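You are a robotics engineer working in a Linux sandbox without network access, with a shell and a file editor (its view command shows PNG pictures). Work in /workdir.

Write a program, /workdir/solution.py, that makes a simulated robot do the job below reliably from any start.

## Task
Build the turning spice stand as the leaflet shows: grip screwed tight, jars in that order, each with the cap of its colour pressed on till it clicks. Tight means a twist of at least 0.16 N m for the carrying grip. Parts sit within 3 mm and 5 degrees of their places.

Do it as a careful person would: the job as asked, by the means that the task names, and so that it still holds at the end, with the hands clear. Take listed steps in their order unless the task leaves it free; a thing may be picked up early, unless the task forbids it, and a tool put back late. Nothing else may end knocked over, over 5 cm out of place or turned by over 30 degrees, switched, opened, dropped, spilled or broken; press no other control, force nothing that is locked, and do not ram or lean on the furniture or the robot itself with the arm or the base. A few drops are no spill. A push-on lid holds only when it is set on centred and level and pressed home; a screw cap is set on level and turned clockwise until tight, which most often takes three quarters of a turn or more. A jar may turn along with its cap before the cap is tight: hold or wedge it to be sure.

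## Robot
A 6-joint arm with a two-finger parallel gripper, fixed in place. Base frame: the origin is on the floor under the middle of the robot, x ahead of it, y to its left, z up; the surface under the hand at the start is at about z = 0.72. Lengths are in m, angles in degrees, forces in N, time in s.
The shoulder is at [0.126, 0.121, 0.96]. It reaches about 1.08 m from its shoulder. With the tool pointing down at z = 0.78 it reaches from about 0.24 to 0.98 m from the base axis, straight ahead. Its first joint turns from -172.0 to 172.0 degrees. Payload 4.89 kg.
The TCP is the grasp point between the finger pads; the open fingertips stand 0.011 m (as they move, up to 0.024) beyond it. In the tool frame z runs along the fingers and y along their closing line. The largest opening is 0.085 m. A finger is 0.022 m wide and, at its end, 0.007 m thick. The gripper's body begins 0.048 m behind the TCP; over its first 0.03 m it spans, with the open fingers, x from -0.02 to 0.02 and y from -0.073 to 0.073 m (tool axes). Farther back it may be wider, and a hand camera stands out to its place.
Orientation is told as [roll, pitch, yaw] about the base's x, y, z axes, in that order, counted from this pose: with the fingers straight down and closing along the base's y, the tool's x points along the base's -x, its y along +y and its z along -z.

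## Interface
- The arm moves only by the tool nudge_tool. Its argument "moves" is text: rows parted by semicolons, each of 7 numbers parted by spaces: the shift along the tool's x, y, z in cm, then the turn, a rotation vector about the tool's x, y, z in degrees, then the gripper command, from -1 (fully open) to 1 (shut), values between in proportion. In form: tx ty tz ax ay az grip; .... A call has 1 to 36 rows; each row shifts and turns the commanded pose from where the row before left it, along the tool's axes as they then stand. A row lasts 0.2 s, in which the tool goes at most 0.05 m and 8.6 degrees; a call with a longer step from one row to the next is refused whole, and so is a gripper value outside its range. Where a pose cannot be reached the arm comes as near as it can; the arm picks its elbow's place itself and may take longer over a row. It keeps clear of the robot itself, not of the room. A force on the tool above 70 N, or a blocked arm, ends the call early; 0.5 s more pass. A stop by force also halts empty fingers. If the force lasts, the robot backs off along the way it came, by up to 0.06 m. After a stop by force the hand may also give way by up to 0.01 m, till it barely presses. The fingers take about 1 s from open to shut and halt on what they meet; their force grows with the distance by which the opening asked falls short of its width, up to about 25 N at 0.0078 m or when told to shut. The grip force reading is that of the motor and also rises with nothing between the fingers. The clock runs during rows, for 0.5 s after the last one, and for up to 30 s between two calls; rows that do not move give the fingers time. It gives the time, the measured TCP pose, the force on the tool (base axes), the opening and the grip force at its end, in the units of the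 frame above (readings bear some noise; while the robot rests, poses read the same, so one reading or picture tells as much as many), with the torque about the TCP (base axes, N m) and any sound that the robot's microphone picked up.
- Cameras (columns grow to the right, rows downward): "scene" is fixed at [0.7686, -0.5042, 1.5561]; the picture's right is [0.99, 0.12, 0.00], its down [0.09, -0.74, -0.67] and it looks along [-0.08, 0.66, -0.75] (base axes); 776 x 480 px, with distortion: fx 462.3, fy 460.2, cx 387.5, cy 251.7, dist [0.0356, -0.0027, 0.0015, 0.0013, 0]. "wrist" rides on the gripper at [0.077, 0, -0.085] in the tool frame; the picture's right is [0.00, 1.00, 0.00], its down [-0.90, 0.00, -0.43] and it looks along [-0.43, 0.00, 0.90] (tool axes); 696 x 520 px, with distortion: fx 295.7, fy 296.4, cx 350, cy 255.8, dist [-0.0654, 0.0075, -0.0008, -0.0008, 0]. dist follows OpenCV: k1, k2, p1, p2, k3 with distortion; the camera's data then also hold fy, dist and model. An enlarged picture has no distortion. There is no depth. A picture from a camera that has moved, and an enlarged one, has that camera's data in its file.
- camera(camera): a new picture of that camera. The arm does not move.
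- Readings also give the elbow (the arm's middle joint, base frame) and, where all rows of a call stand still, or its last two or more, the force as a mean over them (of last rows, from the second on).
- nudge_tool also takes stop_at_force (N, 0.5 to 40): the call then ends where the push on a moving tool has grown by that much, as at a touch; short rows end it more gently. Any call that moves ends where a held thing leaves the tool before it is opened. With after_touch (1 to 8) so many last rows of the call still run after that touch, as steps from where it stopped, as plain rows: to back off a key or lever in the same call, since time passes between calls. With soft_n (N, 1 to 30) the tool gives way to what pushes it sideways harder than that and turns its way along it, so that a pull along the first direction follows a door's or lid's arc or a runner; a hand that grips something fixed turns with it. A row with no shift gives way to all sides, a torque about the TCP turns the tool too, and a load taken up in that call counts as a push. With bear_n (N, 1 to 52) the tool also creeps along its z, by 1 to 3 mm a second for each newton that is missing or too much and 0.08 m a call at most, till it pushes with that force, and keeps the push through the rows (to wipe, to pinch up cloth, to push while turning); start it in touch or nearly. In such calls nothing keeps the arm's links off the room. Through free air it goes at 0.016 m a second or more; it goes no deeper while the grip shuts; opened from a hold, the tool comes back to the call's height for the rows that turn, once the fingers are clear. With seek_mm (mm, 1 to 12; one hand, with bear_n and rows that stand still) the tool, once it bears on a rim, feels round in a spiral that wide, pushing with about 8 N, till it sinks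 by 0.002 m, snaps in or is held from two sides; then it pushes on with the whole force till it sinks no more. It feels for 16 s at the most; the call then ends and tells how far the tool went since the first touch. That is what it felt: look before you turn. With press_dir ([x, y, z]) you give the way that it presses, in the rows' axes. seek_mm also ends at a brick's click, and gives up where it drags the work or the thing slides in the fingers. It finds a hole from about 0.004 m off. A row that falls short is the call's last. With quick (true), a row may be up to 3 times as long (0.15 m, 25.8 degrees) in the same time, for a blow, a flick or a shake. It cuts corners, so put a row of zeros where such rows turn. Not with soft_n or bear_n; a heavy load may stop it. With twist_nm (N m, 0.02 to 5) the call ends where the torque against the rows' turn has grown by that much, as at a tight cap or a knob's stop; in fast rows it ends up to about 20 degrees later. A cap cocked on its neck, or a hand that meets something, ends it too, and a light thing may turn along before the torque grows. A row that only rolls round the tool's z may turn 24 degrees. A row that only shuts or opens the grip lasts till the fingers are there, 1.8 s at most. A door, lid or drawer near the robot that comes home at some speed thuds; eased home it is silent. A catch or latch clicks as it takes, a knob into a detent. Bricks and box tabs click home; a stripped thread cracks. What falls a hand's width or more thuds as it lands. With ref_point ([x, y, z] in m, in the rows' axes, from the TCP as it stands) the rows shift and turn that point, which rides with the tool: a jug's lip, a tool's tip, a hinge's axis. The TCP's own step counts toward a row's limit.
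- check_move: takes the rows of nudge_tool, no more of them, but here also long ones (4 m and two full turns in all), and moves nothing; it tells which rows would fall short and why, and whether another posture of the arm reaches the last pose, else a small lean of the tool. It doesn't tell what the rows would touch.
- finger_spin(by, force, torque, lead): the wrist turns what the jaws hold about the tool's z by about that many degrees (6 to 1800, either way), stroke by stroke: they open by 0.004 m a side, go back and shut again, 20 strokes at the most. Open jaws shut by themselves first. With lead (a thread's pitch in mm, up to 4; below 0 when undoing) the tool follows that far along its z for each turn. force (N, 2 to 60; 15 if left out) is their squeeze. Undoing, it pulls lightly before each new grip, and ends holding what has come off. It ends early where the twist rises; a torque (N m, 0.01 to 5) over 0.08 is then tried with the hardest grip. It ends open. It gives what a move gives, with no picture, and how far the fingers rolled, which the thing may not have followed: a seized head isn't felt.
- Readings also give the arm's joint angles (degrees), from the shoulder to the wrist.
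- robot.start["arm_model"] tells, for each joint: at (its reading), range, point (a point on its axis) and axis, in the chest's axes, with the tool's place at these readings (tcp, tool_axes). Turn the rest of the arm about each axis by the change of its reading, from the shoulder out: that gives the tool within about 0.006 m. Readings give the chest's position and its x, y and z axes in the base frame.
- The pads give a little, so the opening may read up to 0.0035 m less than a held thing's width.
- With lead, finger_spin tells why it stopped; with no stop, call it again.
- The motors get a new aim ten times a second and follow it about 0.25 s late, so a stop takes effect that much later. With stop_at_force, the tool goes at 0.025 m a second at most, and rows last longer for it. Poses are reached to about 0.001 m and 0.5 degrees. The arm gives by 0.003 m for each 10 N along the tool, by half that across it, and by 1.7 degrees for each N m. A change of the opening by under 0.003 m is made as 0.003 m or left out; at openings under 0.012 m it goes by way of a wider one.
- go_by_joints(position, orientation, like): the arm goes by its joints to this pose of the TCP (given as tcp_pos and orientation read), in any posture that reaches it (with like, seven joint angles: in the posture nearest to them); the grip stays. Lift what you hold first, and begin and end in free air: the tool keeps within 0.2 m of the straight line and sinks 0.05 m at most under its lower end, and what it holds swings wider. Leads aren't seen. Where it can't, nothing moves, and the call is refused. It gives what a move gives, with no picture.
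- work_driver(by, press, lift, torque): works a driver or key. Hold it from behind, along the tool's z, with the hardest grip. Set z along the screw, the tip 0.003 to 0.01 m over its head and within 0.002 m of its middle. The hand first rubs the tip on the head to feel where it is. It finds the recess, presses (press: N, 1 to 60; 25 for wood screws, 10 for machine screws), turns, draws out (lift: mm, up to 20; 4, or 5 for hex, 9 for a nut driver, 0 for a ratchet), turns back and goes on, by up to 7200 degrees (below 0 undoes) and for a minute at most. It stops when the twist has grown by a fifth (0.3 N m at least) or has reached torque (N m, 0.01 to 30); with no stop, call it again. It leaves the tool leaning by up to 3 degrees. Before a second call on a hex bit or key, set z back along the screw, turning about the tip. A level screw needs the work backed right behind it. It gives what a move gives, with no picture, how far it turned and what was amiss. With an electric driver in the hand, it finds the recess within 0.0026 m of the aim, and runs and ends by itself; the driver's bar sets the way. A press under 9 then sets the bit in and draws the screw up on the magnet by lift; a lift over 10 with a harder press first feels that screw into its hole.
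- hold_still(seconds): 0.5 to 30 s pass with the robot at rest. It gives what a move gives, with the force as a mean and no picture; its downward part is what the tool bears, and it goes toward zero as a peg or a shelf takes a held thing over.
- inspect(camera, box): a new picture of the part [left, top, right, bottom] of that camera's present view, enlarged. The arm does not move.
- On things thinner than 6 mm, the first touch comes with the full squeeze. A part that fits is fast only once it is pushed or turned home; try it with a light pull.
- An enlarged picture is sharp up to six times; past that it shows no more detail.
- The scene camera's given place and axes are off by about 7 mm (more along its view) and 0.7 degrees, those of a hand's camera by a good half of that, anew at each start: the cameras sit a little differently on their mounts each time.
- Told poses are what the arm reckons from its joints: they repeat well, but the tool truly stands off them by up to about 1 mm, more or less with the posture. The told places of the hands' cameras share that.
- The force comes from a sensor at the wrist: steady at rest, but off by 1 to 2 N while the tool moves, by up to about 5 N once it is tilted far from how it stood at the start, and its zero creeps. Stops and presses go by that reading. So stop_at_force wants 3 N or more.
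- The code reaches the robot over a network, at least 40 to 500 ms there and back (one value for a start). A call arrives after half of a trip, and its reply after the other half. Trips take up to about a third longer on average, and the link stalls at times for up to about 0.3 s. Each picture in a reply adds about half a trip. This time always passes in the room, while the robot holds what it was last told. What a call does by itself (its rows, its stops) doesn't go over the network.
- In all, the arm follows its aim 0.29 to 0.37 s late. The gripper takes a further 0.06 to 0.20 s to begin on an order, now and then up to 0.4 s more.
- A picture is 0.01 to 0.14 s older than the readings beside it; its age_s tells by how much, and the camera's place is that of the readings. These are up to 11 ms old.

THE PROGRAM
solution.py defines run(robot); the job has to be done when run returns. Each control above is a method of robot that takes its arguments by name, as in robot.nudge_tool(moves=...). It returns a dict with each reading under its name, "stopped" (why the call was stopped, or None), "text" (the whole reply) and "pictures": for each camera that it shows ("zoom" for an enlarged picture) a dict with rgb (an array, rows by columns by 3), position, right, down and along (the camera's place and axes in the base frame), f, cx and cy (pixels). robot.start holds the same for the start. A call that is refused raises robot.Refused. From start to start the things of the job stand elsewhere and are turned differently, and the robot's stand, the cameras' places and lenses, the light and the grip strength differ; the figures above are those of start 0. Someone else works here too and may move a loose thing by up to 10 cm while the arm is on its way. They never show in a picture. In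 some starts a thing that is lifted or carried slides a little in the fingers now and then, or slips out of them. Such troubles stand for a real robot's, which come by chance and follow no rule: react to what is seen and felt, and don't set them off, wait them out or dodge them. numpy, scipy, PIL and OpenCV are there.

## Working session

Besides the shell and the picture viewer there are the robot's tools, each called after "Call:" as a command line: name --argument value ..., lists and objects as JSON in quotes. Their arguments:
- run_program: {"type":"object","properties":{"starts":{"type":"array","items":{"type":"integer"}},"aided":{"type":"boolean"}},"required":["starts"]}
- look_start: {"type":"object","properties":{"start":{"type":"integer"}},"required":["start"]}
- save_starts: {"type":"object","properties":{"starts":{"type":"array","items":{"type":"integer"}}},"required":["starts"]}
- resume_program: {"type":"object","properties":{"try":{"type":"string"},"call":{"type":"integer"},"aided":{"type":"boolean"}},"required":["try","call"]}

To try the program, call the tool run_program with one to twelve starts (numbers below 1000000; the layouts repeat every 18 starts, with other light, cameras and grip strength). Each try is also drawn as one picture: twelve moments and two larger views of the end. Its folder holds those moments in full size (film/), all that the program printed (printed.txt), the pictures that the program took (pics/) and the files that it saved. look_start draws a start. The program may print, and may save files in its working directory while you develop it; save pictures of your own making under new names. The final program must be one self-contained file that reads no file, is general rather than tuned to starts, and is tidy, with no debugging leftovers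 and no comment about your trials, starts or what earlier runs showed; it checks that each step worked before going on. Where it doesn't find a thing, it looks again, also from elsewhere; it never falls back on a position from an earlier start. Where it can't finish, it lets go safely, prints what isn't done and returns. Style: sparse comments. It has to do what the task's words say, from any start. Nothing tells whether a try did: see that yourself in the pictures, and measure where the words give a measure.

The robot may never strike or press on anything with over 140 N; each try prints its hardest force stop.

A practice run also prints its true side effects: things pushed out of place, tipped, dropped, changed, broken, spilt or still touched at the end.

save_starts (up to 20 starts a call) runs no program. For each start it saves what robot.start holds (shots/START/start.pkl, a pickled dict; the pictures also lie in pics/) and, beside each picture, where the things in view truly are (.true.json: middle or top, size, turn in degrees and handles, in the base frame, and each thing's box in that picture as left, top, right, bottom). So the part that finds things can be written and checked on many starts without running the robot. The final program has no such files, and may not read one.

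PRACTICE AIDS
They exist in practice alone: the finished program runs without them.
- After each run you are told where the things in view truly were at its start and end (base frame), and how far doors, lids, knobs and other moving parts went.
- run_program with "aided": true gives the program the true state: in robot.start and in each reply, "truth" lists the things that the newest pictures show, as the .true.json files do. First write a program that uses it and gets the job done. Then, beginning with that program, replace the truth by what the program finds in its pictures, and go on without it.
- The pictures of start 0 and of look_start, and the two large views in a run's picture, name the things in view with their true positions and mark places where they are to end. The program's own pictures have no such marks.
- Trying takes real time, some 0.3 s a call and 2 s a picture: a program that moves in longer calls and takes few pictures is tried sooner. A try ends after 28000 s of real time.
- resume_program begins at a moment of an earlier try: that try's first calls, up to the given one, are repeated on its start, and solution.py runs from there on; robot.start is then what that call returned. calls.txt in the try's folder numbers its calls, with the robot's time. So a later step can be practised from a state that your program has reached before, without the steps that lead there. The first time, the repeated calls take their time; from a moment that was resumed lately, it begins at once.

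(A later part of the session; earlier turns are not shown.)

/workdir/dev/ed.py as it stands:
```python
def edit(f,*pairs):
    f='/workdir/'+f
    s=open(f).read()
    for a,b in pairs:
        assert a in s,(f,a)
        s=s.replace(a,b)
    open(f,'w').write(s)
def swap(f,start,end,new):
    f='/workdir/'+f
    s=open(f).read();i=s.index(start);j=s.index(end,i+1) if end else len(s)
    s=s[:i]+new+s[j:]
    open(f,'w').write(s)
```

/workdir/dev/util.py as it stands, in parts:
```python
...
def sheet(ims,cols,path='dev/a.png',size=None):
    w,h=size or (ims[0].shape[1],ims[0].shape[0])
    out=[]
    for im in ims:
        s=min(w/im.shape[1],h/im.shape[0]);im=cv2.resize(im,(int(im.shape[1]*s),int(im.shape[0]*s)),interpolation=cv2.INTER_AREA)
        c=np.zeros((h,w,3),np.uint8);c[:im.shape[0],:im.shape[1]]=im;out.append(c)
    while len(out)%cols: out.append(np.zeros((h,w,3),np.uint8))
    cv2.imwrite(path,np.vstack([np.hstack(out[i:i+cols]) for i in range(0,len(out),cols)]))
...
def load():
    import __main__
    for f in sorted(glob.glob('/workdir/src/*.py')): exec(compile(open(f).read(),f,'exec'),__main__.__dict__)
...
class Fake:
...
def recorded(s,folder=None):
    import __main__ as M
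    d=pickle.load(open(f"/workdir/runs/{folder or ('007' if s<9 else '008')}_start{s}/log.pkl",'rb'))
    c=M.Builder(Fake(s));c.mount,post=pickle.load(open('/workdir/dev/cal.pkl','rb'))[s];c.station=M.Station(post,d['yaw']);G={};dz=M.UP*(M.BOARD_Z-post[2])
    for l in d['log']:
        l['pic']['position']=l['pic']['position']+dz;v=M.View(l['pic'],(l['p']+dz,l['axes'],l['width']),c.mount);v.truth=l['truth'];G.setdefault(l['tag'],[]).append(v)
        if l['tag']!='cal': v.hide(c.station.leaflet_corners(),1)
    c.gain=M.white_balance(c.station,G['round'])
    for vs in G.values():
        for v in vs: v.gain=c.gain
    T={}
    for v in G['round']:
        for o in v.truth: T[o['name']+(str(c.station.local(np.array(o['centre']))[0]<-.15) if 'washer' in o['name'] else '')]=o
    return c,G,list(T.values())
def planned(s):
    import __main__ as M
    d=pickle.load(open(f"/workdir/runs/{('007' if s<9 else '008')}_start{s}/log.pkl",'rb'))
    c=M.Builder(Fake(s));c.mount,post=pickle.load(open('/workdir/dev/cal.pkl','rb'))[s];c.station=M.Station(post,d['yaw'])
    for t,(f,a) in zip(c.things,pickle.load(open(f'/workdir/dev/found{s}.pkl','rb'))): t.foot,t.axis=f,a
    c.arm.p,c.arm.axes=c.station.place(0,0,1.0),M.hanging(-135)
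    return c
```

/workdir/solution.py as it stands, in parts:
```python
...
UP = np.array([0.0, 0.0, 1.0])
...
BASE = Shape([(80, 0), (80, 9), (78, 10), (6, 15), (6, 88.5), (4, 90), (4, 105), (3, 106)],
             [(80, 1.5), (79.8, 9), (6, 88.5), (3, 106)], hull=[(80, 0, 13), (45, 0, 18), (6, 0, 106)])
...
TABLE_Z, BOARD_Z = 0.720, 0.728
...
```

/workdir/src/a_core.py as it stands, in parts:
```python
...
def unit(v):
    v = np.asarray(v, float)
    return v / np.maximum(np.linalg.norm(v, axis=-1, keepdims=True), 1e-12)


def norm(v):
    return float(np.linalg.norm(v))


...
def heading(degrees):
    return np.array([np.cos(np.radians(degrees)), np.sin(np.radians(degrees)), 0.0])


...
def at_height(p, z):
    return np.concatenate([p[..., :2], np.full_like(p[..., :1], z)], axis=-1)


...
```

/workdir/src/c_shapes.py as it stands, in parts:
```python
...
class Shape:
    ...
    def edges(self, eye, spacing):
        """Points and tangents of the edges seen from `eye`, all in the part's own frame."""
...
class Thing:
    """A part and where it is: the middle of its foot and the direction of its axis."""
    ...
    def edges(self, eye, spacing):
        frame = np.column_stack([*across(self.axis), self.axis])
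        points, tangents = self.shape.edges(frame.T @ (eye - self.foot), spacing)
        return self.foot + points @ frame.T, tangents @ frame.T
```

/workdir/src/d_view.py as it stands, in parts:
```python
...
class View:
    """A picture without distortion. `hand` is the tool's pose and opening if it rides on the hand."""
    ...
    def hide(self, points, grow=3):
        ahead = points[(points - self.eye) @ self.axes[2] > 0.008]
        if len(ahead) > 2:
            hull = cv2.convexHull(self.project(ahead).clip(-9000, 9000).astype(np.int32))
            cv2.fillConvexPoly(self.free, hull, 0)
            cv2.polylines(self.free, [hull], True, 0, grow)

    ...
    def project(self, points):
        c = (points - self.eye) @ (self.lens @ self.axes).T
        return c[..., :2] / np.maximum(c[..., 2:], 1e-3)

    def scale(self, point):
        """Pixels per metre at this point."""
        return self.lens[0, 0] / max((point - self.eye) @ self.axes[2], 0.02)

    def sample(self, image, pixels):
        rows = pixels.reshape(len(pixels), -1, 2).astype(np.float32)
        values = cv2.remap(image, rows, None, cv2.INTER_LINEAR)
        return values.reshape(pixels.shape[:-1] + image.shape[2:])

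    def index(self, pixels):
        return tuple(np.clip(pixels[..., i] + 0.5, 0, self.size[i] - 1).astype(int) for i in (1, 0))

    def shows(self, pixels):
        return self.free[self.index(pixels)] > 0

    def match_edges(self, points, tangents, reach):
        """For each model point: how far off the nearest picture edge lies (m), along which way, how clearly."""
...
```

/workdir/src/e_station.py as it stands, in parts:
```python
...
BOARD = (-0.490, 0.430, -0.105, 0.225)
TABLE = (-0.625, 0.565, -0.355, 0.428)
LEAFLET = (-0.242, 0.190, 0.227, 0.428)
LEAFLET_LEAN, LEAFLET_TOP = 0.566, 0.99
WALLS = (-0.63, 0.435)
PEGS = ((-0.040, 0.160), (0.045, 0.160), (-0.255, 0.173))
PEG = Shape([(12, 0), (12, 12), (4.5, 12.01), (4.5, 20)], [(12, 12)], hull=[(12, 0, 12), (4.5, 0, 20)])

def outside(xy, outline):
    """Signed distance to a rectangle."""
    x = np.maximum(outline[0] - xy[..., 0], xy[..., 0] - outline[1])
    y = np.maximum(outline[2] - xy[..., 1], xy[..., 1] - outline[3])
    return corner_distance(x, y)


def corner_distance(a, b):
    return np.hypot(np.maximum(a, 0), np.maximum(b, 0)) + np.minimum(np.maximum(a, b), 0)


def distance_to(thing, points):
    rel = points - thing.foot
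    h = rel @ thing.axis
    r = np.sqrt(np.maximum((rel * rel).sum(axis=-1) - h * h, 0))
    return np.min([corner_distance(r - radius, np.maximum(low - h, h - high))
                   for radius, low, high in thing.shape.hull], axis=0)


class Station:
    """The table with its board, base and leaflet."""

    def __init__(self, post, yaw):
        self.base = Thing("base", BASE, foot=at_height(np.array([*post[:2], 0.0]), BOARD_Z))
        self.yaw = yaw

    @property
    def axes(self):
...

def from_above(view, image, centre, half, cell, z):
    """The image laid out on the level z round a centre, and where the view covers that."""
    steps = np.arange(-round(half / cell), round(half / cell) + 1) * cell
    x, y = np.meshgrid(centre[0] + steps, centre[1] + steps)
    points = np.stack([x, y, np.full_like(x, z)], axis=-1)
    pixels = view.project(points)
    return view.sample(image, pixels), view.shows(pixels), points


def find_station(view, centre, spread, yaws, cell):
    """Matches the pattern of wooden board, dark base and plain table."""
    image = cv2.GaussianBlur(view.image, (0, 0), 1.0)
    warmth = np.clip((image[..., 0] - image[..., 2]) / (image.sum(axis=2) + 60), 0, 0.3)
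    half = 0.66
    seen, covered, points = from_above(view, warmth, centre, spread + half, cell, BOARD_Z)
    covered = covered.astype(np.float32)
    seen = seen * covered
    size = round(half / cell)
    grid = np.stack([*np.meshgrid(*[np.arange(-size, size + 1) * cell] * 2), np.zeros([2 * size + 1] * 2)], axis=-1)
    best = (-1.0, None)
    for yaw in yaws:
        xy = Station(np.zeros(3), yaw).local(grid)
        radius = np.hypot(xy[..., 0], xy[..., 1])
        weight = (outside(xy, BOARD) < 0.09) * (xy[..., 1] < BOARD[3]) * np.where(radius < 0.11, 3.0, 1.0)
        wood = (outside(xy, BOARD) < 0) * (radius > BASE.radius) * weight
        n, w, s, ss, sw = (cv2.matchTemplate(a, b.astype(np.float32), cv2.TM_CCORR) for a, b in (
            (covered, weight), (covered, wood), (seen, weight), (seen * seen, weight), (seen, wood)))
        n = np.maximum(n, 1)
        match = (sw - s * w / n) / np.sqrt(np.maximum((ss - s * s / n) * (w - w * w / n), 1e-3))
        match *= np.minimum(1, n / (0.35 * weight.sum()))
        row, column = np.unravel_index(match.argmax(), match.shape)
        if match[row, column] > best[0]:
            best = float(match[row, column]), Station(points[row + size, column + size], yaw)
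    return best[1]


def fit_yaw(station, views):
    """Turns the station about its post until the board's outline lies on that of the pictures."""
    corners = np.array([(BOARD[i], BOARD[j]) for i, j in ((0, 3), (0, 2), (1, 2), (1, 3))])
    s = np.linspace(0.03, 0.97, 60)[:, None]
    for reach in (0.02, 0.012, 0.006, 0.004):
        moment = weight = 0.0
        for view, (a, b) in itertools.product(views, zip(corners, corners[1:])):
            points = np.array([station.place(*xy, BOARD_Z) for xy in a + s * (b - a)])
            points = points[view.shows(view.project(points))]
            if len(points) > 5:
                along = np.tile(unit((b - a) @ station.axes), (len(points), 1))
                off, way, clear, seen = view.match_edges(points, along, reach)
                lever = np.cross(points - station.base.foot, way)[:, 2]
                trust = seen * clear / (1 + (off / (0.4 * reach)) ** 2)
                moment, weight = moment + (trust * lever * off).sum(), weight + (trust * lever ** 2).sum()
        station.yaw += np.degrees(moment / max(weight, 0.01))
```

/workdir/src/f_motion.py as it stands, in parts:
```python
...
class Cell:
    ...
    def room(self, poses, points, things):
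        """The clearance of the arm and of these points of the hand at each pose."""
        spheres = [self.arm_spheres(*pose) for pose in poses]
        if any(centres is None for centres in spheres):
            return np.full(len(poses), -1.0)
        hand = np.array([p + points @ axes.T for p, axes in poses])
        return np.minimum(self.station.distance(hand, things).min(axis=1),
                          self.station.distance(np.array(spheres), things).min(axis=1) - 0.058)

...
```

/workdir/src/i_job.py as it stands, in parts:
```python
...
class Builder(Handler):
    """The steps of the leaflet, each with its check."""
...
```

View /workdir/dev/a.png

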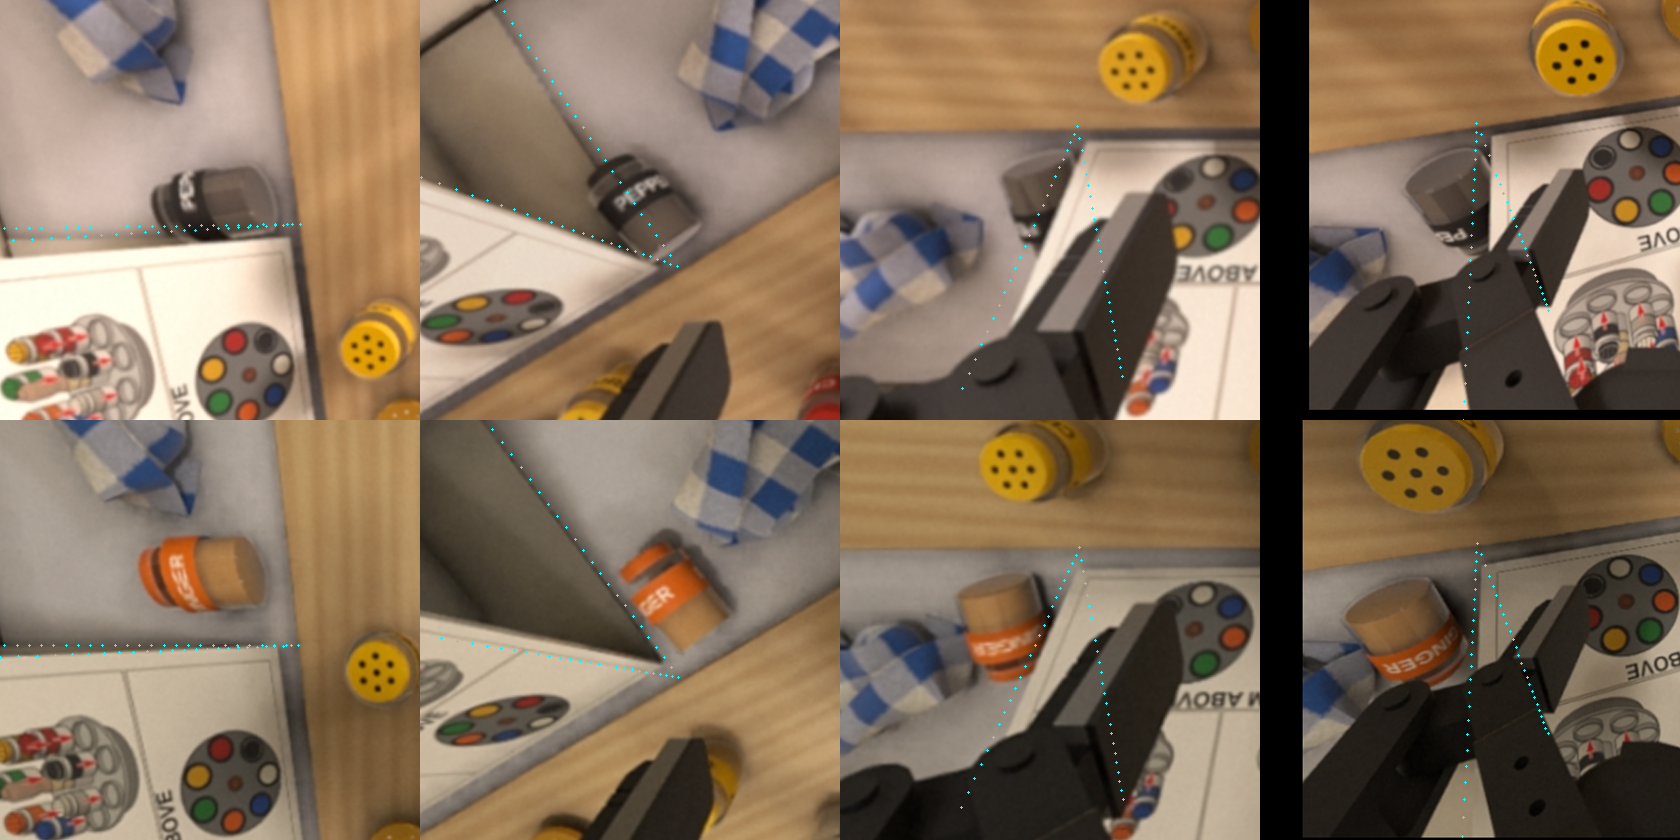

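```bash
cd /workdir; cat > /tmp/fix.py <<'EOF'
import sys;sys.path.insert(0,'/workdir/dev')
from ed import *
swap('src/e_station.py','class Station:','def from_above','''class Plan:
    """Level axes that are turned by `yaw` about an origin."""

    def __init__(self, origin, yaw):
        self.origin, self.yaw = origin, yaw

    @property
    def axes(self):
        return np.array([heading(self.yaw), heading(self.yaw + 90)])

    def local(self, points):
        return (points - self.origin) @ self.axes.T

    def place(self, x, y, z):
        return at_height(self.origin + np.array([x, y]) @ self.axes, z)


class Station(Plan):
    """The table with its board, base and leaflet."""

    def __init__(self, post, yaw):
        super().__init__(at_height(post, BOARD_Z), yaw)
        self.base = Thing("base", BASE, foot=self.origin)
        self.leaflet = Plan(self.origin, yaw)

    def floor(self, points):
        return np.where(outside(self.local(points), BOARD) < 0, BOARD_Z, TABLE_Z)

    def pegs(self):
        return [Thing("peg", PEG, foot=self.place(*xy, BOARD_Z)) for xy in PEGS]

    def leaflet_corners(self):
        return np.array([self.leaflet.place(x, y, z) for x in LEAFLET[:2]
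                         for y, z in (card_at(TABLE_Z), card_at(LEAFLET_TOP), (LEAFLET[3], TABLE_Z))])

    def wall_distance(self, points):
        """How far each point is from the walls and the leaflet."""
        xy, own, z = self.local(points), self.leaflet.local(points), points[..., 2]
        front = (card_at(z)[0] - own[..., 1]) / np.hypot(1, LEAFLET_LEAN)
        beside = np.maximum(LEAFLET[0] - own[..., 0], own[..., 0] - LEAFLET[1])
        leaflet = corner_distance(corner_distance(front, beside), z - LEAFLET_TOP)
        return np.min([leaflet, xy[..., 0] - WALLS[0], WALLS[1] - xy[..., 1]], axis=0)

    def distance(self, points, things=(), upward=1):
        """How far each point is from the furniture and the given things; `upward` weighs the heights."""
        xy, z = self.local(points), points[..., 2]
        parts = [upward * (z - TABLE_Z), corner_distance(outside(xy, BOARD), upward * (z - BOARD_Z)),
                 self.wall_distance(points)]
        low, high = points.reshape(-1, 3).min(axis=0), points.reshape(-1, 3).max(axis=0)
        for thing in (self.base, *self.pegs(), *things):
            near = thing.shape.size + 0.07
            if (thing.middle > low - near).all() and (thing.middle < high + near).all():
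                parts.append(distance_to(thing, points))
        return np.min(parts, axis=0)


''')
edit('src/e_station.py',('def outside(xy','def card_at(z):\n    return LEAFLET[2] + LEAFLET_LEAN * (z - TABLE_Z), z\n\n\ndef outside(xy'))
swap('src/e_station.py','def fit_yaw',None,'''def fit_plan(plan, corners, views, reaches, freedom):
    """Shifts and turns the plan, as far as it is free to, until the line through the corners lies on edges."""
    for reach in reaches:
        rows, wanted = [np.diag(1e-3 / np.array(freedom))], [np.zeros(3)]
        for view, ends in itertools.product(views, zip(corners, corners[1:])):
            a, b = (plan.place(*end) for end in ends)
            points = np.linspace(a, b, int(norm(b - a) / 0.006))[2:-2]
            points = points[view.shows(view.project(points))]
            if len(points) > 5:
                off, way, clear, seen = view.match_edges(points, np.tile(unit(b - a), (len(points), 1)), reach)
                trust = np.sqrt(seen * clear / (1 + (off / (0.4 * reach)) ** 2))
                rows.append(np.column_stack([way[:, :2], np.cross(points - plan.origin, way)[:, 2]]) * trust[:, None])
                wanted.append(off * trust)
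        x, y, yaw = np.linalg.lstsq(np.vstack(rows), np.concatenate(wanted), rcond=None)[0]
        plan.origin, plan.yaw = plan.origin + [x, y, 0], plan.yaw + np.degrees(yaw)


def fit_furniture(station, views):
    board = [(BOARD[i], BOARD[j], BOARD_Z) for i, j in ((0, 3), (0, 2), (1, 2), (1, 3))]
    fit_plan(station, board, views, (0.02, 0.012, 0.006, 0.004), (1e-9, 1e-9, 0.1))
    station.leaflet = Plan(station.origin, station.yaw)
    card = [(LEAFLET[i], *card_at(TABLE_Z + rise)) for i, rise in ((0, 0.2), (0, 0.005), (1, 0.005), (1, 0.2))]
    fit_plan(station.leaflet, card, views, (0.015, 0.015, 0.01, 0.01, 0.006, 0.006), (0.01, 0.01, 0.05))
''')
edit('src/e_station.py',('Station(np.zeros(3), yaw).local(grid)','Plan(np.zeros(3), yaw).local(grid)'))
edit('src/f_motion.py',('self.station.distance(hand, things)','self.station.distance(hand, things, upward=3)'))
EOF
python3 /tmp/fix.py; sed -i 's/c.station=M.Station(post,d\[.yaw.\]);G={}/c.station=M.Station(post,d["yaw"]);G={}/; s/^        if l\[.tag.\]!=.cal.: v.hide.*$//' dev/util.py; python3 - <<'EOF'
import sys;sys.path.insert(0,'/workdir/dev')
from ed import *
edit('dev/util.py',("    c.gain=M.white_balance","    M.fit_furniture(c.station,G['round'])\n    for k in G:\n        for v in G[k] if k!='cal' else []: v.hide(c.station.leaflet_corners(),1)\n    c.gain=M.white_balance"))
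from util import *;load()
ims=[];F={}
for s in range(18):
    c,G,TR=recorded(s);L=c.station.leaflet;F[s]=(c.station.yaw,L.origin,L.yaw)
    print(s,round(c.station.yaw,1),(c.station.local(c.station.leaflet_corners()[[0,3]])*1000).round().ravel(),round(L.yaw-c.station.yaw,1))
    if s not in (16,4,5): continue
    for tgt,C in ((c.station.place(.2,.27,.75),c.station.leaflet_corners()[[3,4,0]]),(c.station.place(-.24,.25,.75),c.station.leaflet_corners()[[0,1,3]])):
      vs=[v for k in G for v in G[k] if k!='cal' and (abs(v.project(tgt)-v.size/2)<v.size*.4).all() and norm(v.eye-tgt)<.45]
      for v in (vs*2)[:2]:
        u=v.project(tgt);h=int(.11*v.scale(tgt));o=np.round(u-h);z=400/(2*h)
        im=cv2.warpAffine(v.image[:,:,::-1].clip(0,255).astype('uint8'),np.array([[z,0,-o[0]*z],[0,z,-o[1]*z]]),(400,400),flags=cv2.INTER_CUBIC)
        for a,b in ((0,1),(0,2)):
            for q in (v.project(np.linspace(C[a],C[b],60))-o)*z: cv2.circle(im,tuple(q.astype(int)),1,(255,0,0),-1)
        ims.append(im)
sheet(ims,4);pickle.dump(F,open('dev/furn.pkl','wb'))
EOF
```

```text
0 -45.0 [-241.  228.  191.  227.] -0.0
1 -44.9 [-241.  221.  191.  233.] 1.6
2 -44.9 [-243.  229.  189.  227.] -0.3
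3 -45.0 [-242.  228.  190.  227.] -0.1
4 -45.0 [-241.  223.  191.  222.] -0.1
5 -45.0 [-241.  228.  191.  227.] -0.1
6 -45.0 [-242.  228.  190.  228.] -0.0
7 -45.2 [-249.  233.  183.  232.] -0.1
8 -45.0 [-242.  223.  190.  228.] 0.6
9 -45.0 [-243.  228.  189.  227.] -0.1
10 -44.9 [-241.  228.  191.  228.] -0.0
11 -44.9 [-233.  221.  199.  233.] 1.7
12 -45.0 [-235.  221.  197.  233.] 1.7
13 -45.0 [-242.  228.  190.  228.] -0.0
14 -45.0 [-242.  230.  190.  238.] 1.1
15 -45.0 [-243.  228.  189.  227.] -0.1
16 -44.9 [-245.  235.  187.  230.] -0.6
17 -44.9 [-249.  230.  183.  232.] 0.3
```

View /workdir/dev/a.png

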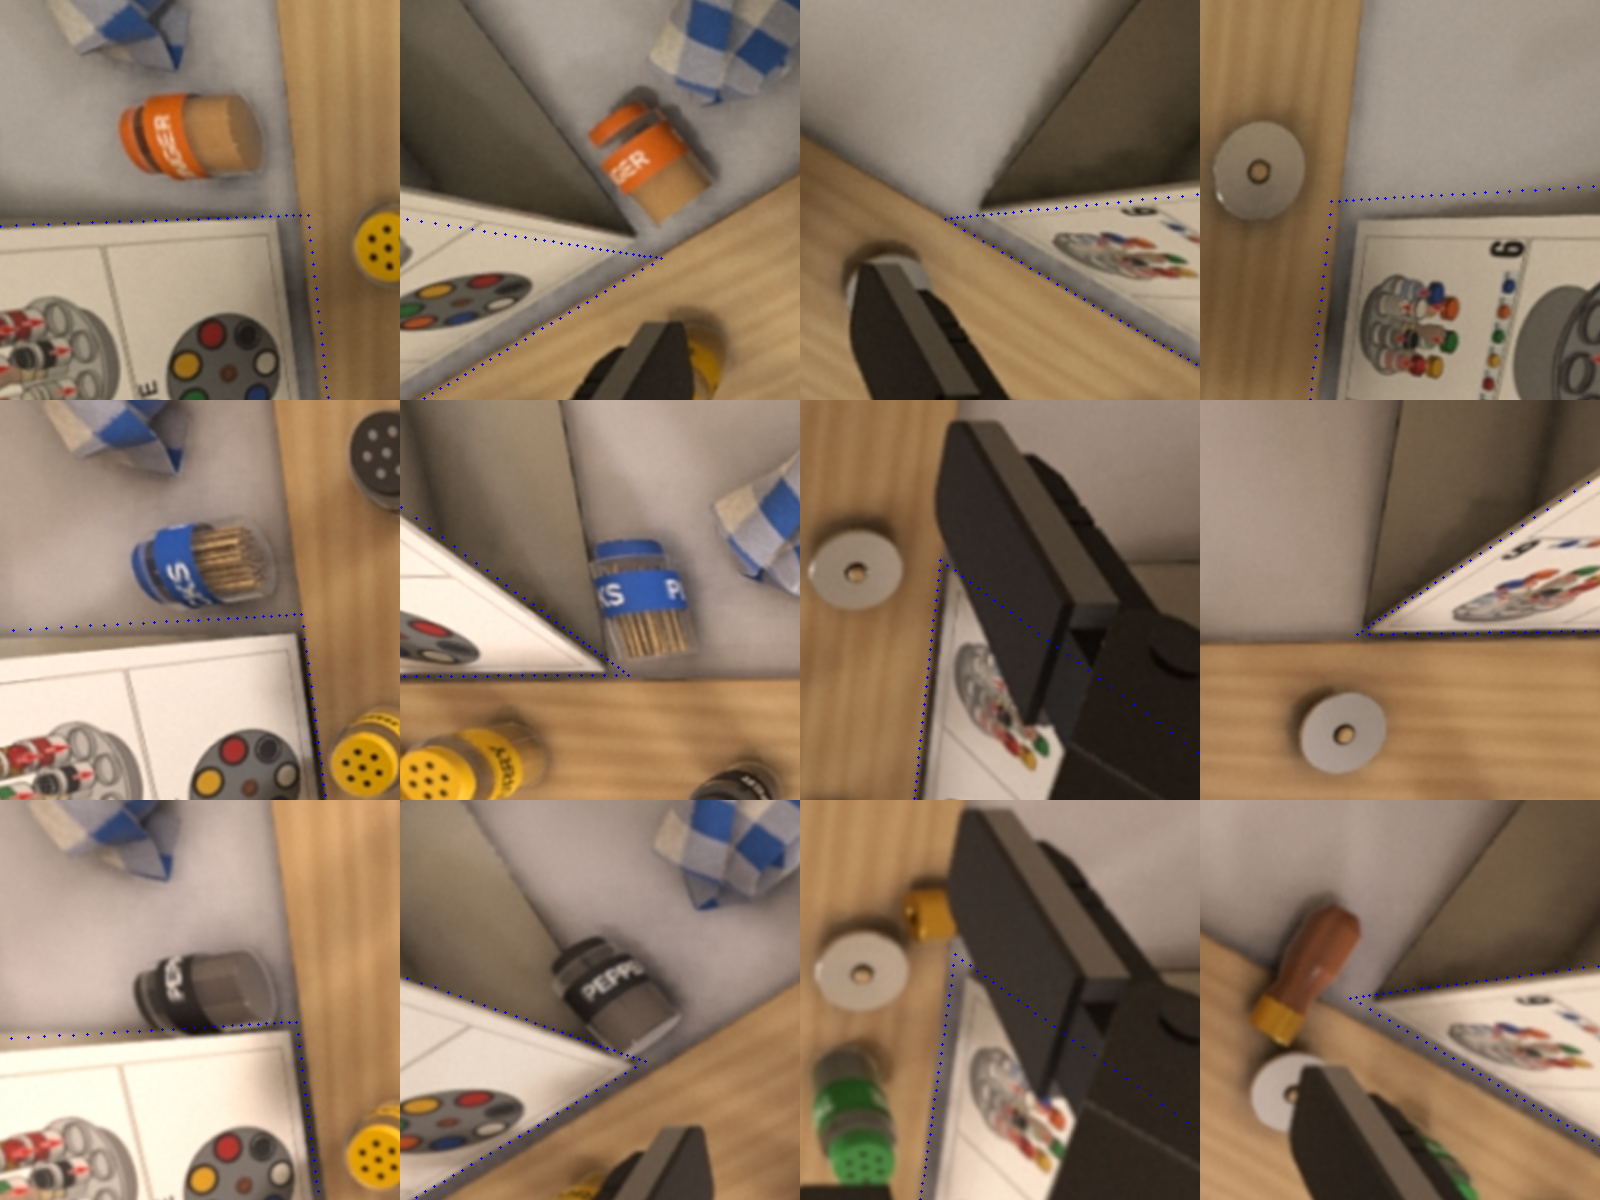

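```bash
cd /workdir; python3 - <<'EOF'
import sys;sys.path.insert(0,'/workdir/dev')
from util import *;load()
for s in range(18):
    d=pickle.load(open(f"/workdir/runs/{('007' if s<9 else '008')}_start{s}/log.pkl",'rb'))
    c=Builder(Fake(s));c.mount,post=pickle.load(open('/workdir/dev/cal.pkl','rb'))[s];S=Station(post,-45.);dz=UP*(BOARD_Z-post[2]);V=[]
    for l in d['log']:
        if l['tag']!='cal': V.append(View(l['pic'],(l['p']+dz,l['axes'],l['width']),c.mount,offset=dz))
    def prof(fn,offs,sign,sel):
        out=[]
        for o in offs:
            tot=0
            for v in V:
                if not sel(S.local(v.eye)): continue
                a,b=v.project(fn(o-.0012)),v.project(fn(o+.0012));ok=v.shows(a)&v.shows(b)
                tot+=(np.log((v.sample(v.image,b)[:,2]+5)/(v.sample(v.image,a)[:,2]+5))*ok).sum()*sign
            out.append(tot)
        return round(offs[np.argmax(out)]*1000,1)
    ys=np.linspace(.30,.40,30)
    R=prof(lambda x:np.array([S.place(x,y,.7215) for y in ys]),np.arange(.17,.2,.0005),1,lambda e:e[0]>.2)
    L=prof(lambda x:np.array([S.place(x,y,.7215) for y in ys]),np.arange(-.25,-.22,.0005),-1,lambda e:e[0]<-.25)
    F=[prof(lambda y:np.array([S.place(x,y,.7245) for x in xs]),np.arange(.227,.25,.0005),1,lambda e:e[1]>.1) for xs in (np.linspace(-.22,-.12,30),np.linspace(.08,.18,30))]
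    print(s,L,R,F)
EOF
```

```text
0 -241.5 182.0 [np.float64(229.5), np.float64(230.0)]
1 -225.5 193.0 [np.float64(227.5), np.float64(233.5)]
2 -241.5 181.5 [np.float64(230.0), np.float64(230.0)]
3 -241.0 182.0 [np.float64(230.0), np.float64(230.5)]
4 -231.5 191.5 [np.float64(238.0), np.float64(239.5)]
5 -241.0 182.5 [np.float64(230.0), np.float64(230.0)]
6 -241.5 181.0 [np.float64(230.5), np.float64(231.0)]
7 -248.0 177.5 [np.float64(236.0), np.float64(235.0)]
8 -228.0 170.0 [np.float64(228.5), np.float64(230.5)]
9 -242.0 181.5 [np.float64(231.0), np.float64(230.5)]
10 -241.0 182.5 [np.float64(230.0), np.float64(230.5)]
11 -223.5 185.0 [np.float64(240.5), np.float64(234.5)]
12 -225.5 199.5 [np.float64(240.5), np.float64(235.0)]
13 -242.0 181.0 [np.float64(231.0), np.float64(230.5)]
14 -244.0 180.0 [np.float64(234.5), np.float64(241.0)]
15 -242.0 181.5 [np.float64(230.5), np.float64(230.5)]
16 -238.5 186.5 [np.float64(237.5), np.float64(234.0)]
17 -233.0 170.0 [np.float64(232.5), np.float64(234.5)]
```

```bash
cd /workdir; cat > /tmp/fix.py <<'EOF'
import sys;sys.path.insert(0,'/workdir/dev')
from ed import *
old=open('bak/src1/e_station.py').read()
swap('src/e_station.py','def fit_plan',None,old[old.index('def fit_yaw'):]+'''

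def find_leaflet(station, views):
    """Places the leaflet by the side edges of its dark floor and the foot of its bright card."""
    shifts = np.arange(-0.03, 0.03, 0.001)

    def brightening(a, b, way, views):
        total = np.zeros(len(shifts))
        for view in views:
            pixels = view.project(np.linspace(a, b, 40) + shifts[:, None, None] * way)
            level, seen = np.log(view.sample(view.image, pixels)[..., 2] + 5), view.shows(pixels)
            total[1:-1] += ((level[2:] - level[:-2]) * seen[2:] * seen[:-2]).sum(axis=1)
        return total

    options = []
    for yaw in station.yaw + np.arange(-4, 4.1, 0.4):
        plan = Plan(station.origin, yaw)
        plan.origin = plan.origin + station.place(0, LEAFLET[2], 0) - plan.place(0, LEAFLET[2], 0)
        sides = sum(sign * brightening(plan.place(x, 0.3, 0.7215), plan.place(x, 0.4, 0.7215), plan.axes[0],
                                       [view for view in views if sign * (plan.local(view.eye)[0] - x) > 0.02])
                    for x, sign in zip(LEAFLET, (-1, 1)))
        front = brightening(*(plan.place(x, LEAFLET[2], 0.7245) for x in LEAFLET[:2]), plan.axes[1], views)
        plan.origin = plan.origin + shifts[[sides.argmax(), front.argmax()]] @ plan.axes
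        options.append((sides.max() + front.max(), plan))
    station.leaflet = max(options, key=lambda option: option[0])[1]
''')
edit('src/e_station.py',('LEAFLET = (-0.242, 0.190, 0.227, 0.428)','LEAFLET = (-0.2415, 0.1815, 0.230, 0.428)'),('return LEAFLET[2] + LEAFLET_LEAN * (z - TABLE_Z), z','return LEAFLET[2] + LEAFLET_LEAN * (z - TABLE_Z - 0.004), z'))
edit('dev/util.py',("M.fit_furniture(c.station,G['round'])","M.find_leaflet(c.station,G['round'])"))
EOF
python3 /tmp/fix.py; python3 - <<'EOF'
import sys;sys.path.insert(0,'/workdir/dev')
from util import *;load()
ims=[];F={}
for s in range(18):
    c,G,TR=recorded(s);L=c.station.leaflet;F[s]=(c.station.yaw,L.origin,L.yaw)
    print(s,round(c.station.yaw,1),(c.station.local(c.station.leaflet_corners()[[0,3]])*1000).round().ravel(),round(L.yaw-c.station.yaw,1))
    if s not in (16,4,12,8): continue
    for tgt,C in ((c.station.place(.2,.27,.75),c.station.leaflet_corners()[[3,4,0]]),(c.station.place(-.24,.25,.75),c.station.leaflet_corners()[[0,1,3]])):
      vs=[v for k in G for v in G[k] if k!='cal' and (abs(v.project(tgt)-v.size/2)<v.size*.4).all() and norm(v.eye-tgt)<.45]
      for v in (vs*2)[:2]:
        u=v.project(tgt);h=int(.11*v.scale(tgt));o=np.round(u-h);z=300/(2*h)
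        im=cv2.warpAffine(v.image[:,:,::-1].clip(0,255).astype('uint8'),np.array([[z,0,-o[0]*z],[0,z,-o[1]*z]]),(300,300),flags=cv2.INTER_CUBIC)
        for a,b in ((0,1),(0,2)):
            for q in (v.project(np.linspace(C[a],C[b],60))-o)*z: cv2.circle(im,tuple(q.astype(int)),1,(255,0,0),-1)
        ims.append(im)
sheet(ims,4);pickle.dump(F,open('dev/furn.pkl','wb'))
EOF
```

```text
0 -45.1 [-242.  228.  181.  228.] 0.0
1 -44.9 [-229.  236.  194.  230.] -0.8
2 -44.9 [-242.  229.  181.  229.] 0.0
3 -45.0 [-240.  228.  183.  228.] 0.0
4 -45.0 [-232.  235.  191.  238.] 0.4
5 -45.1 [-241.  228.  182.  228.] 0.0
6 -45.0 [-241.  228.  182.  228.] 0.0
7 -45.8 [-252.  230.  171.  236.] 0.8
8 -44.8 [-268.  227.  155.  227.] 0.0
9 -45.7 [-244.  224.  179.  230.] 0.8
10 -45.0 [-240.  228.  182.  228.] 0.0
11 -44.8 [-224.  239.  199.  231.] -1.2
12 -44.9 [-227.  239.  196.  231.] -1.2
13 -44.9 [-241.  229.  182.  229.] 0.0
14 -45.0 [-242.  231.  181.  240.] 1.2
15 -45.0 [-241.  228.  181.  228.] 0.0
16 -44.9 [-238.  236.  185.  230.] -0.8
17 -44.9 [-258.  230.  165.  233.] 0.4
```

View /workdir/dev/a.png

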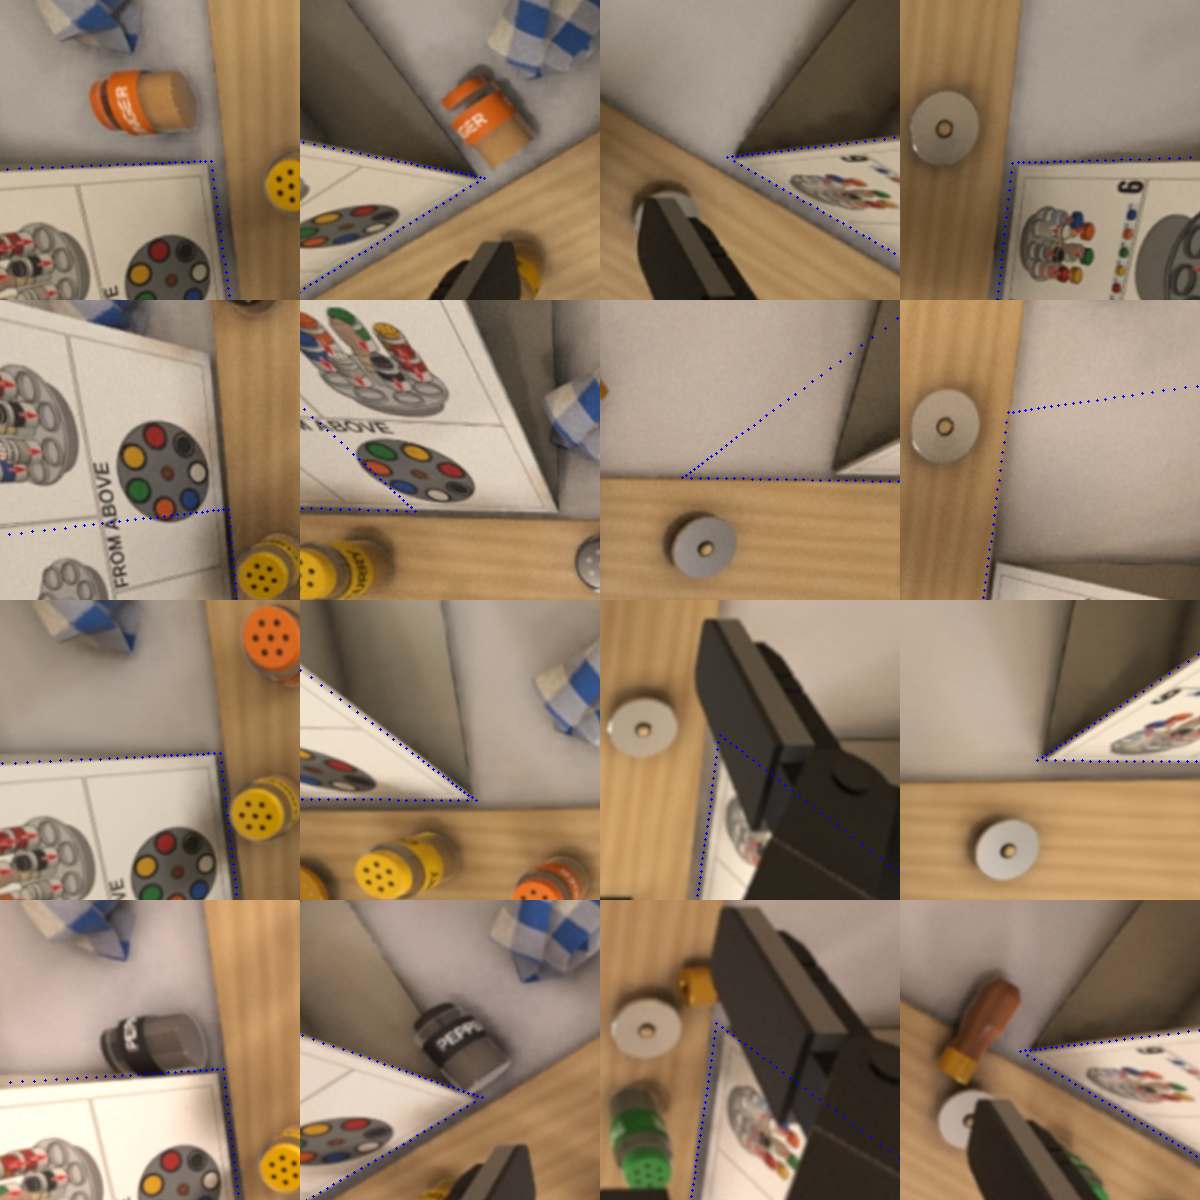

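```bash
cd /workdir; python3 - <<'EOF'
import sys;sys.path.insert(0,'/workdir/dev')
from ed import *
swap('src/e_station.py','def find_leaflet',None,'''def find_leaflet(station, views):
    """Places the leaflet by the side edges of its dark floor and the foot of its bright card."""

    def brightening(a, b, shifts, views):
        total = np.zeros(len(shifts))
        for view in views:
            pixels = view.project(np.linspace(a, b, 40) + shifts[:, None])
            level, seen = np.log(view.sample(view.image, pixels)[..., 2] + 5), view.shows(pixels)
            total[1:-1] += ((level[2:] - level[:-2]).clip(-0.15, 0.15) * seen[2:] * seen[:-2]).sum(axis=1)
        return total

    options = []
    for yaw in station.yaw + np.arange(-5, 5.1, 0.4):
        plan = Plan(station.origin, yaw)
        plan.origin = plan.origin + station.place(0, LEAFLET[2], 0) - plan.place(0, LEAFLET[2], 0)
        shifts = np.outer(np.arange(-0.15, 0.15, 0.001), plan.axes[0])
        left, right = (sign * brightening(plan.place(x, 0.3, 0.7215), plan.place(x, 0.4, 0.7215), shifts,
                                          [view for view in views if sign * (plan.local(view.eye)[0] - x) > 0.06])
                       for x, sign in zip(LEAFLET, (-1, 1)))
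        sides = np.sqrt(left.clip(0) * right.clip(0))
        plan.origin = plan.origin + shifts[sides.argmax()]
        shifts = np.outer(np.arange(-0.02, 0.03, 0.001), plan.axes[1])
        front = brightening(*(plan.place(x, LEAFLET[2], 0.7245) for x in LEAFLET[:2]), shifts, views)
        plan.origin = plan.origin + shifts[front.argmax()]
        options.append((sides.max() + front.max(), plan))
    station.leaflet, station.doubt = max(options, key=lambda option: option[0])[1], 0.0
''')
edit('src/e_station.py',('        self.leaflet = Plan(self.origin, yaw)\n','        self.leaflet, self.doubt = Plan(self.origin, yaw), 0.1\n'),('own[..., 0] - LEAFLET[1])','own[..., 0] - LEAFLET[1]) - self.doubt'))
from util import *;load()
ims=[];F={}
for s in range(18):
    c,G,TR=recorded(s);L=c.station.leaflet;F[s]=(c.station.yaw,L.origin,L.yaw)
    print(s,round(c.station.yaw,1),(c.station.local(c.station.leaflet_corners()[[0,3]])*1000).round().ravel(),round(L.yaw-c.station.yaw,1))
    for tgt,C,v in ((c.station.place(.2,.27,.75),c.station.leaflet_corners()[[3,4,0]],G['round'][1]),(c.station.place(-.24,.25,.75),c.station.leaflet_corners()[[0,1,3]],G['round'][7])):
        tgt=C[0];u=v.project(tgt);h=int(.11*v.scale(tgt));o=np.round(u-h);z=220/(2*h)
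        im=cv2.warpAffine(v.image[:,:,::-1].clip(0,255).astype('uint8'),np.array([[z,0,-o[0]*z],[0,z,-o[1]*z]]),(220,220),flags=cv2.INTER_CUBIC)
        for a,b in ((0,1),(0,2)):
            for q in (v.project(np.linspace(C[a],C[b],40))-o)*z: cv2.circle(im,tuple(q.astype(int)),1,(255,0,0),-1)
        ims.append(im)
sheet(ims,8);pickle.dump(F,open('dev/furn.pkl','wb'))
EOF
```

```text
0 -45.1 [-241.  228.  182.  229.] 0.2
1 -44.9 [-151.  235.  272.  228.] -1.0
2 -44.9 [-242.  230.  181.  228.] -0.2
3 -45.0 [-242.  230.  181.  228.] -0.2
4 -45.0 [-233.  227.  190.  225.] -0.2
5 -45.1 [-242.  230.  181.  228.] -0.2
6 -45.0 [-241.  228.  182.  229.] 0.2
7 -45.8 [-252.  230.  171.  235.] 0.6
8 -44.8 [-153.  228.  270.  227.] -0.2
9 -45.7 [-244.  226.  179.  231.] 0.6
10 -45.0 [-240.  228.  183.  229.] 0.2
11 -44.8 [-224.  240.  199.  230.] -1.4
12 -44.9 [-227.  240.  196.  230.] -1.4
13 -44.9 [-240.  231.  182.  229.] -0.2
14 -45.0 [-241.  230.  182.  240.] 1.4
15 -45.0 [-242.  230.  181.  228.] -0.2
16 -44.9 [-238.  236.  185.  232.] -0.6
17 -44.9 [-259.  231.  164.  232.] 0.2
```

View /workdir/dev/a.png

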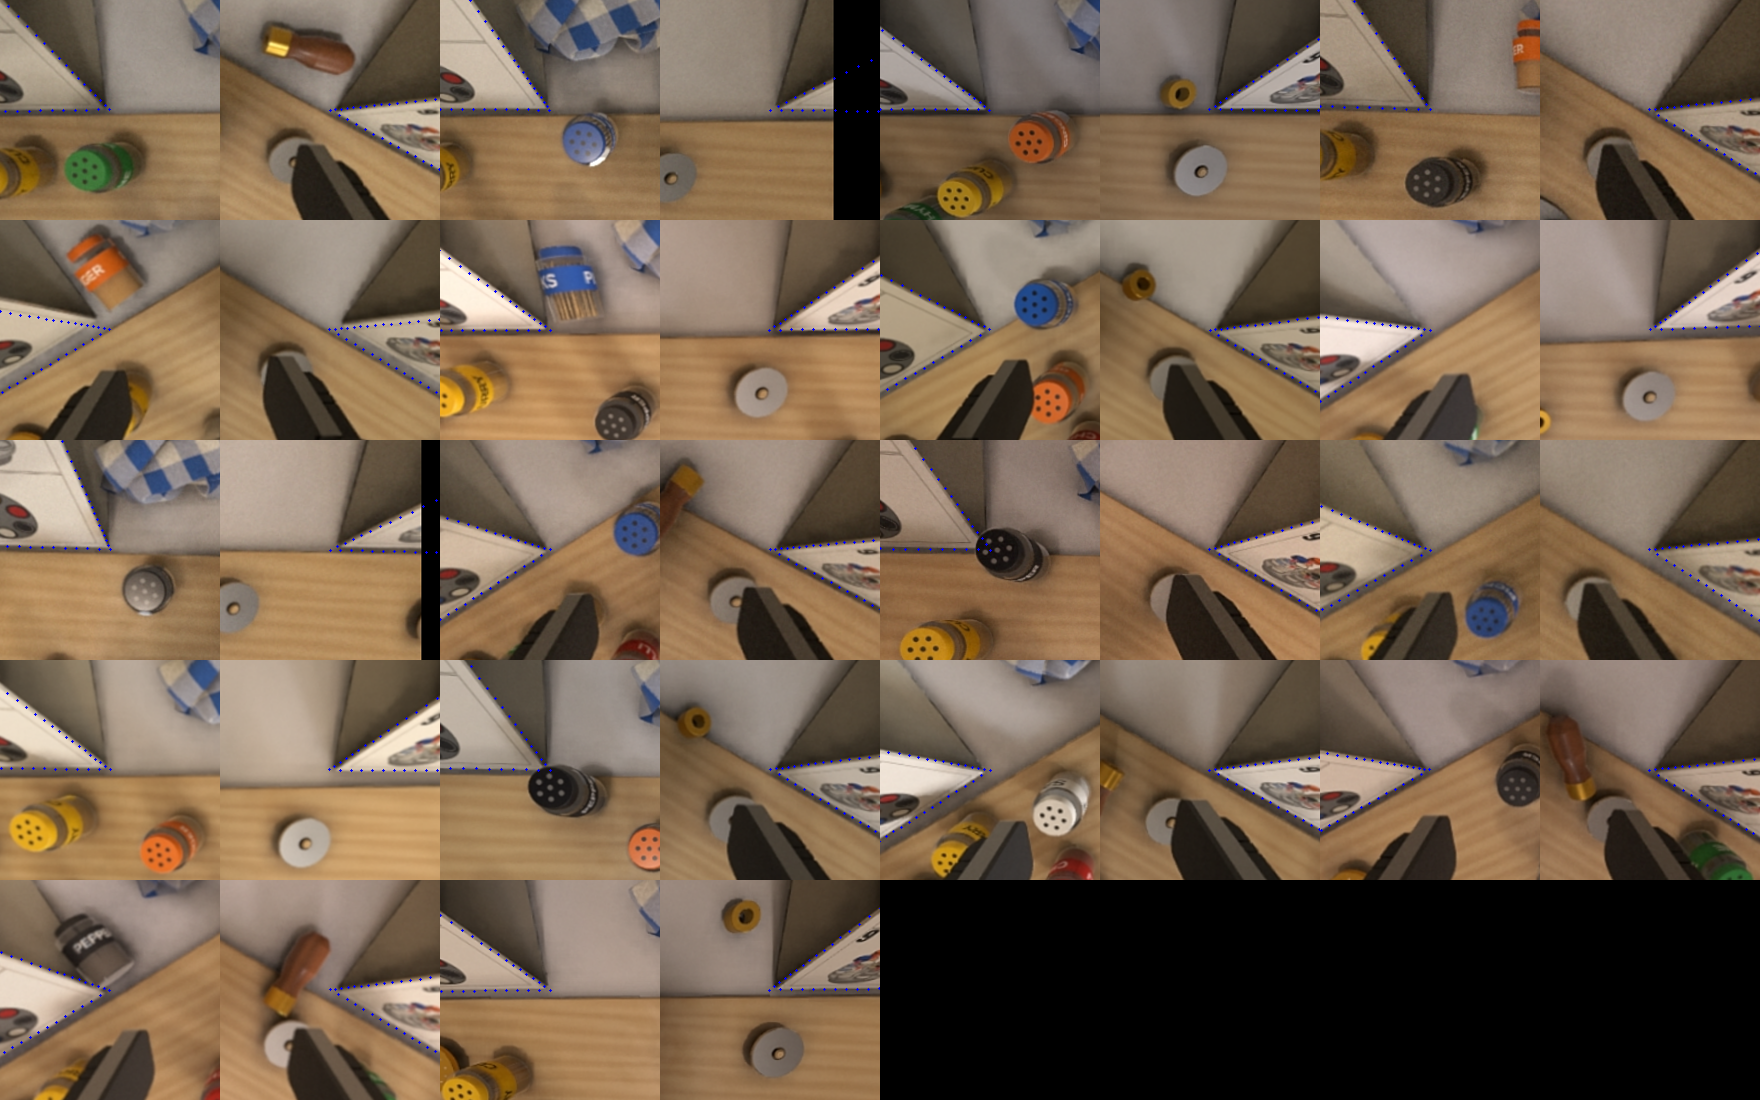

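```bash
cd /workdir; python3 - <<'EOF'
import sys;sys.path.insert(0,'/workdir/dev')
from util import *;load()
F=pickle.load(open('dev/furn.pkl','rb'));ims=[]
for s in (1,8,0,17):
    c=planned(s);c.station.leaflet=Plan(F[s][1],F[s][2]);v=View(c.robot.start['pictures']['scene']);im=v.image[:,:,::-1].clip(0,255).astype('uint8').copy()
    C=c.station.leaflet_corners()
    for a,b in ((0,1),(0,3),(3,4),(1,4)):
        for q in v.project(np.linspace(C[a],C[b],30)): cv2.circle(im,tuple(q.astype(int)),1,(255,0,0),-1)
    ims.append(im[:300,60:660])
sheet(ims,2)
EOF
```

```text
(no output)
```

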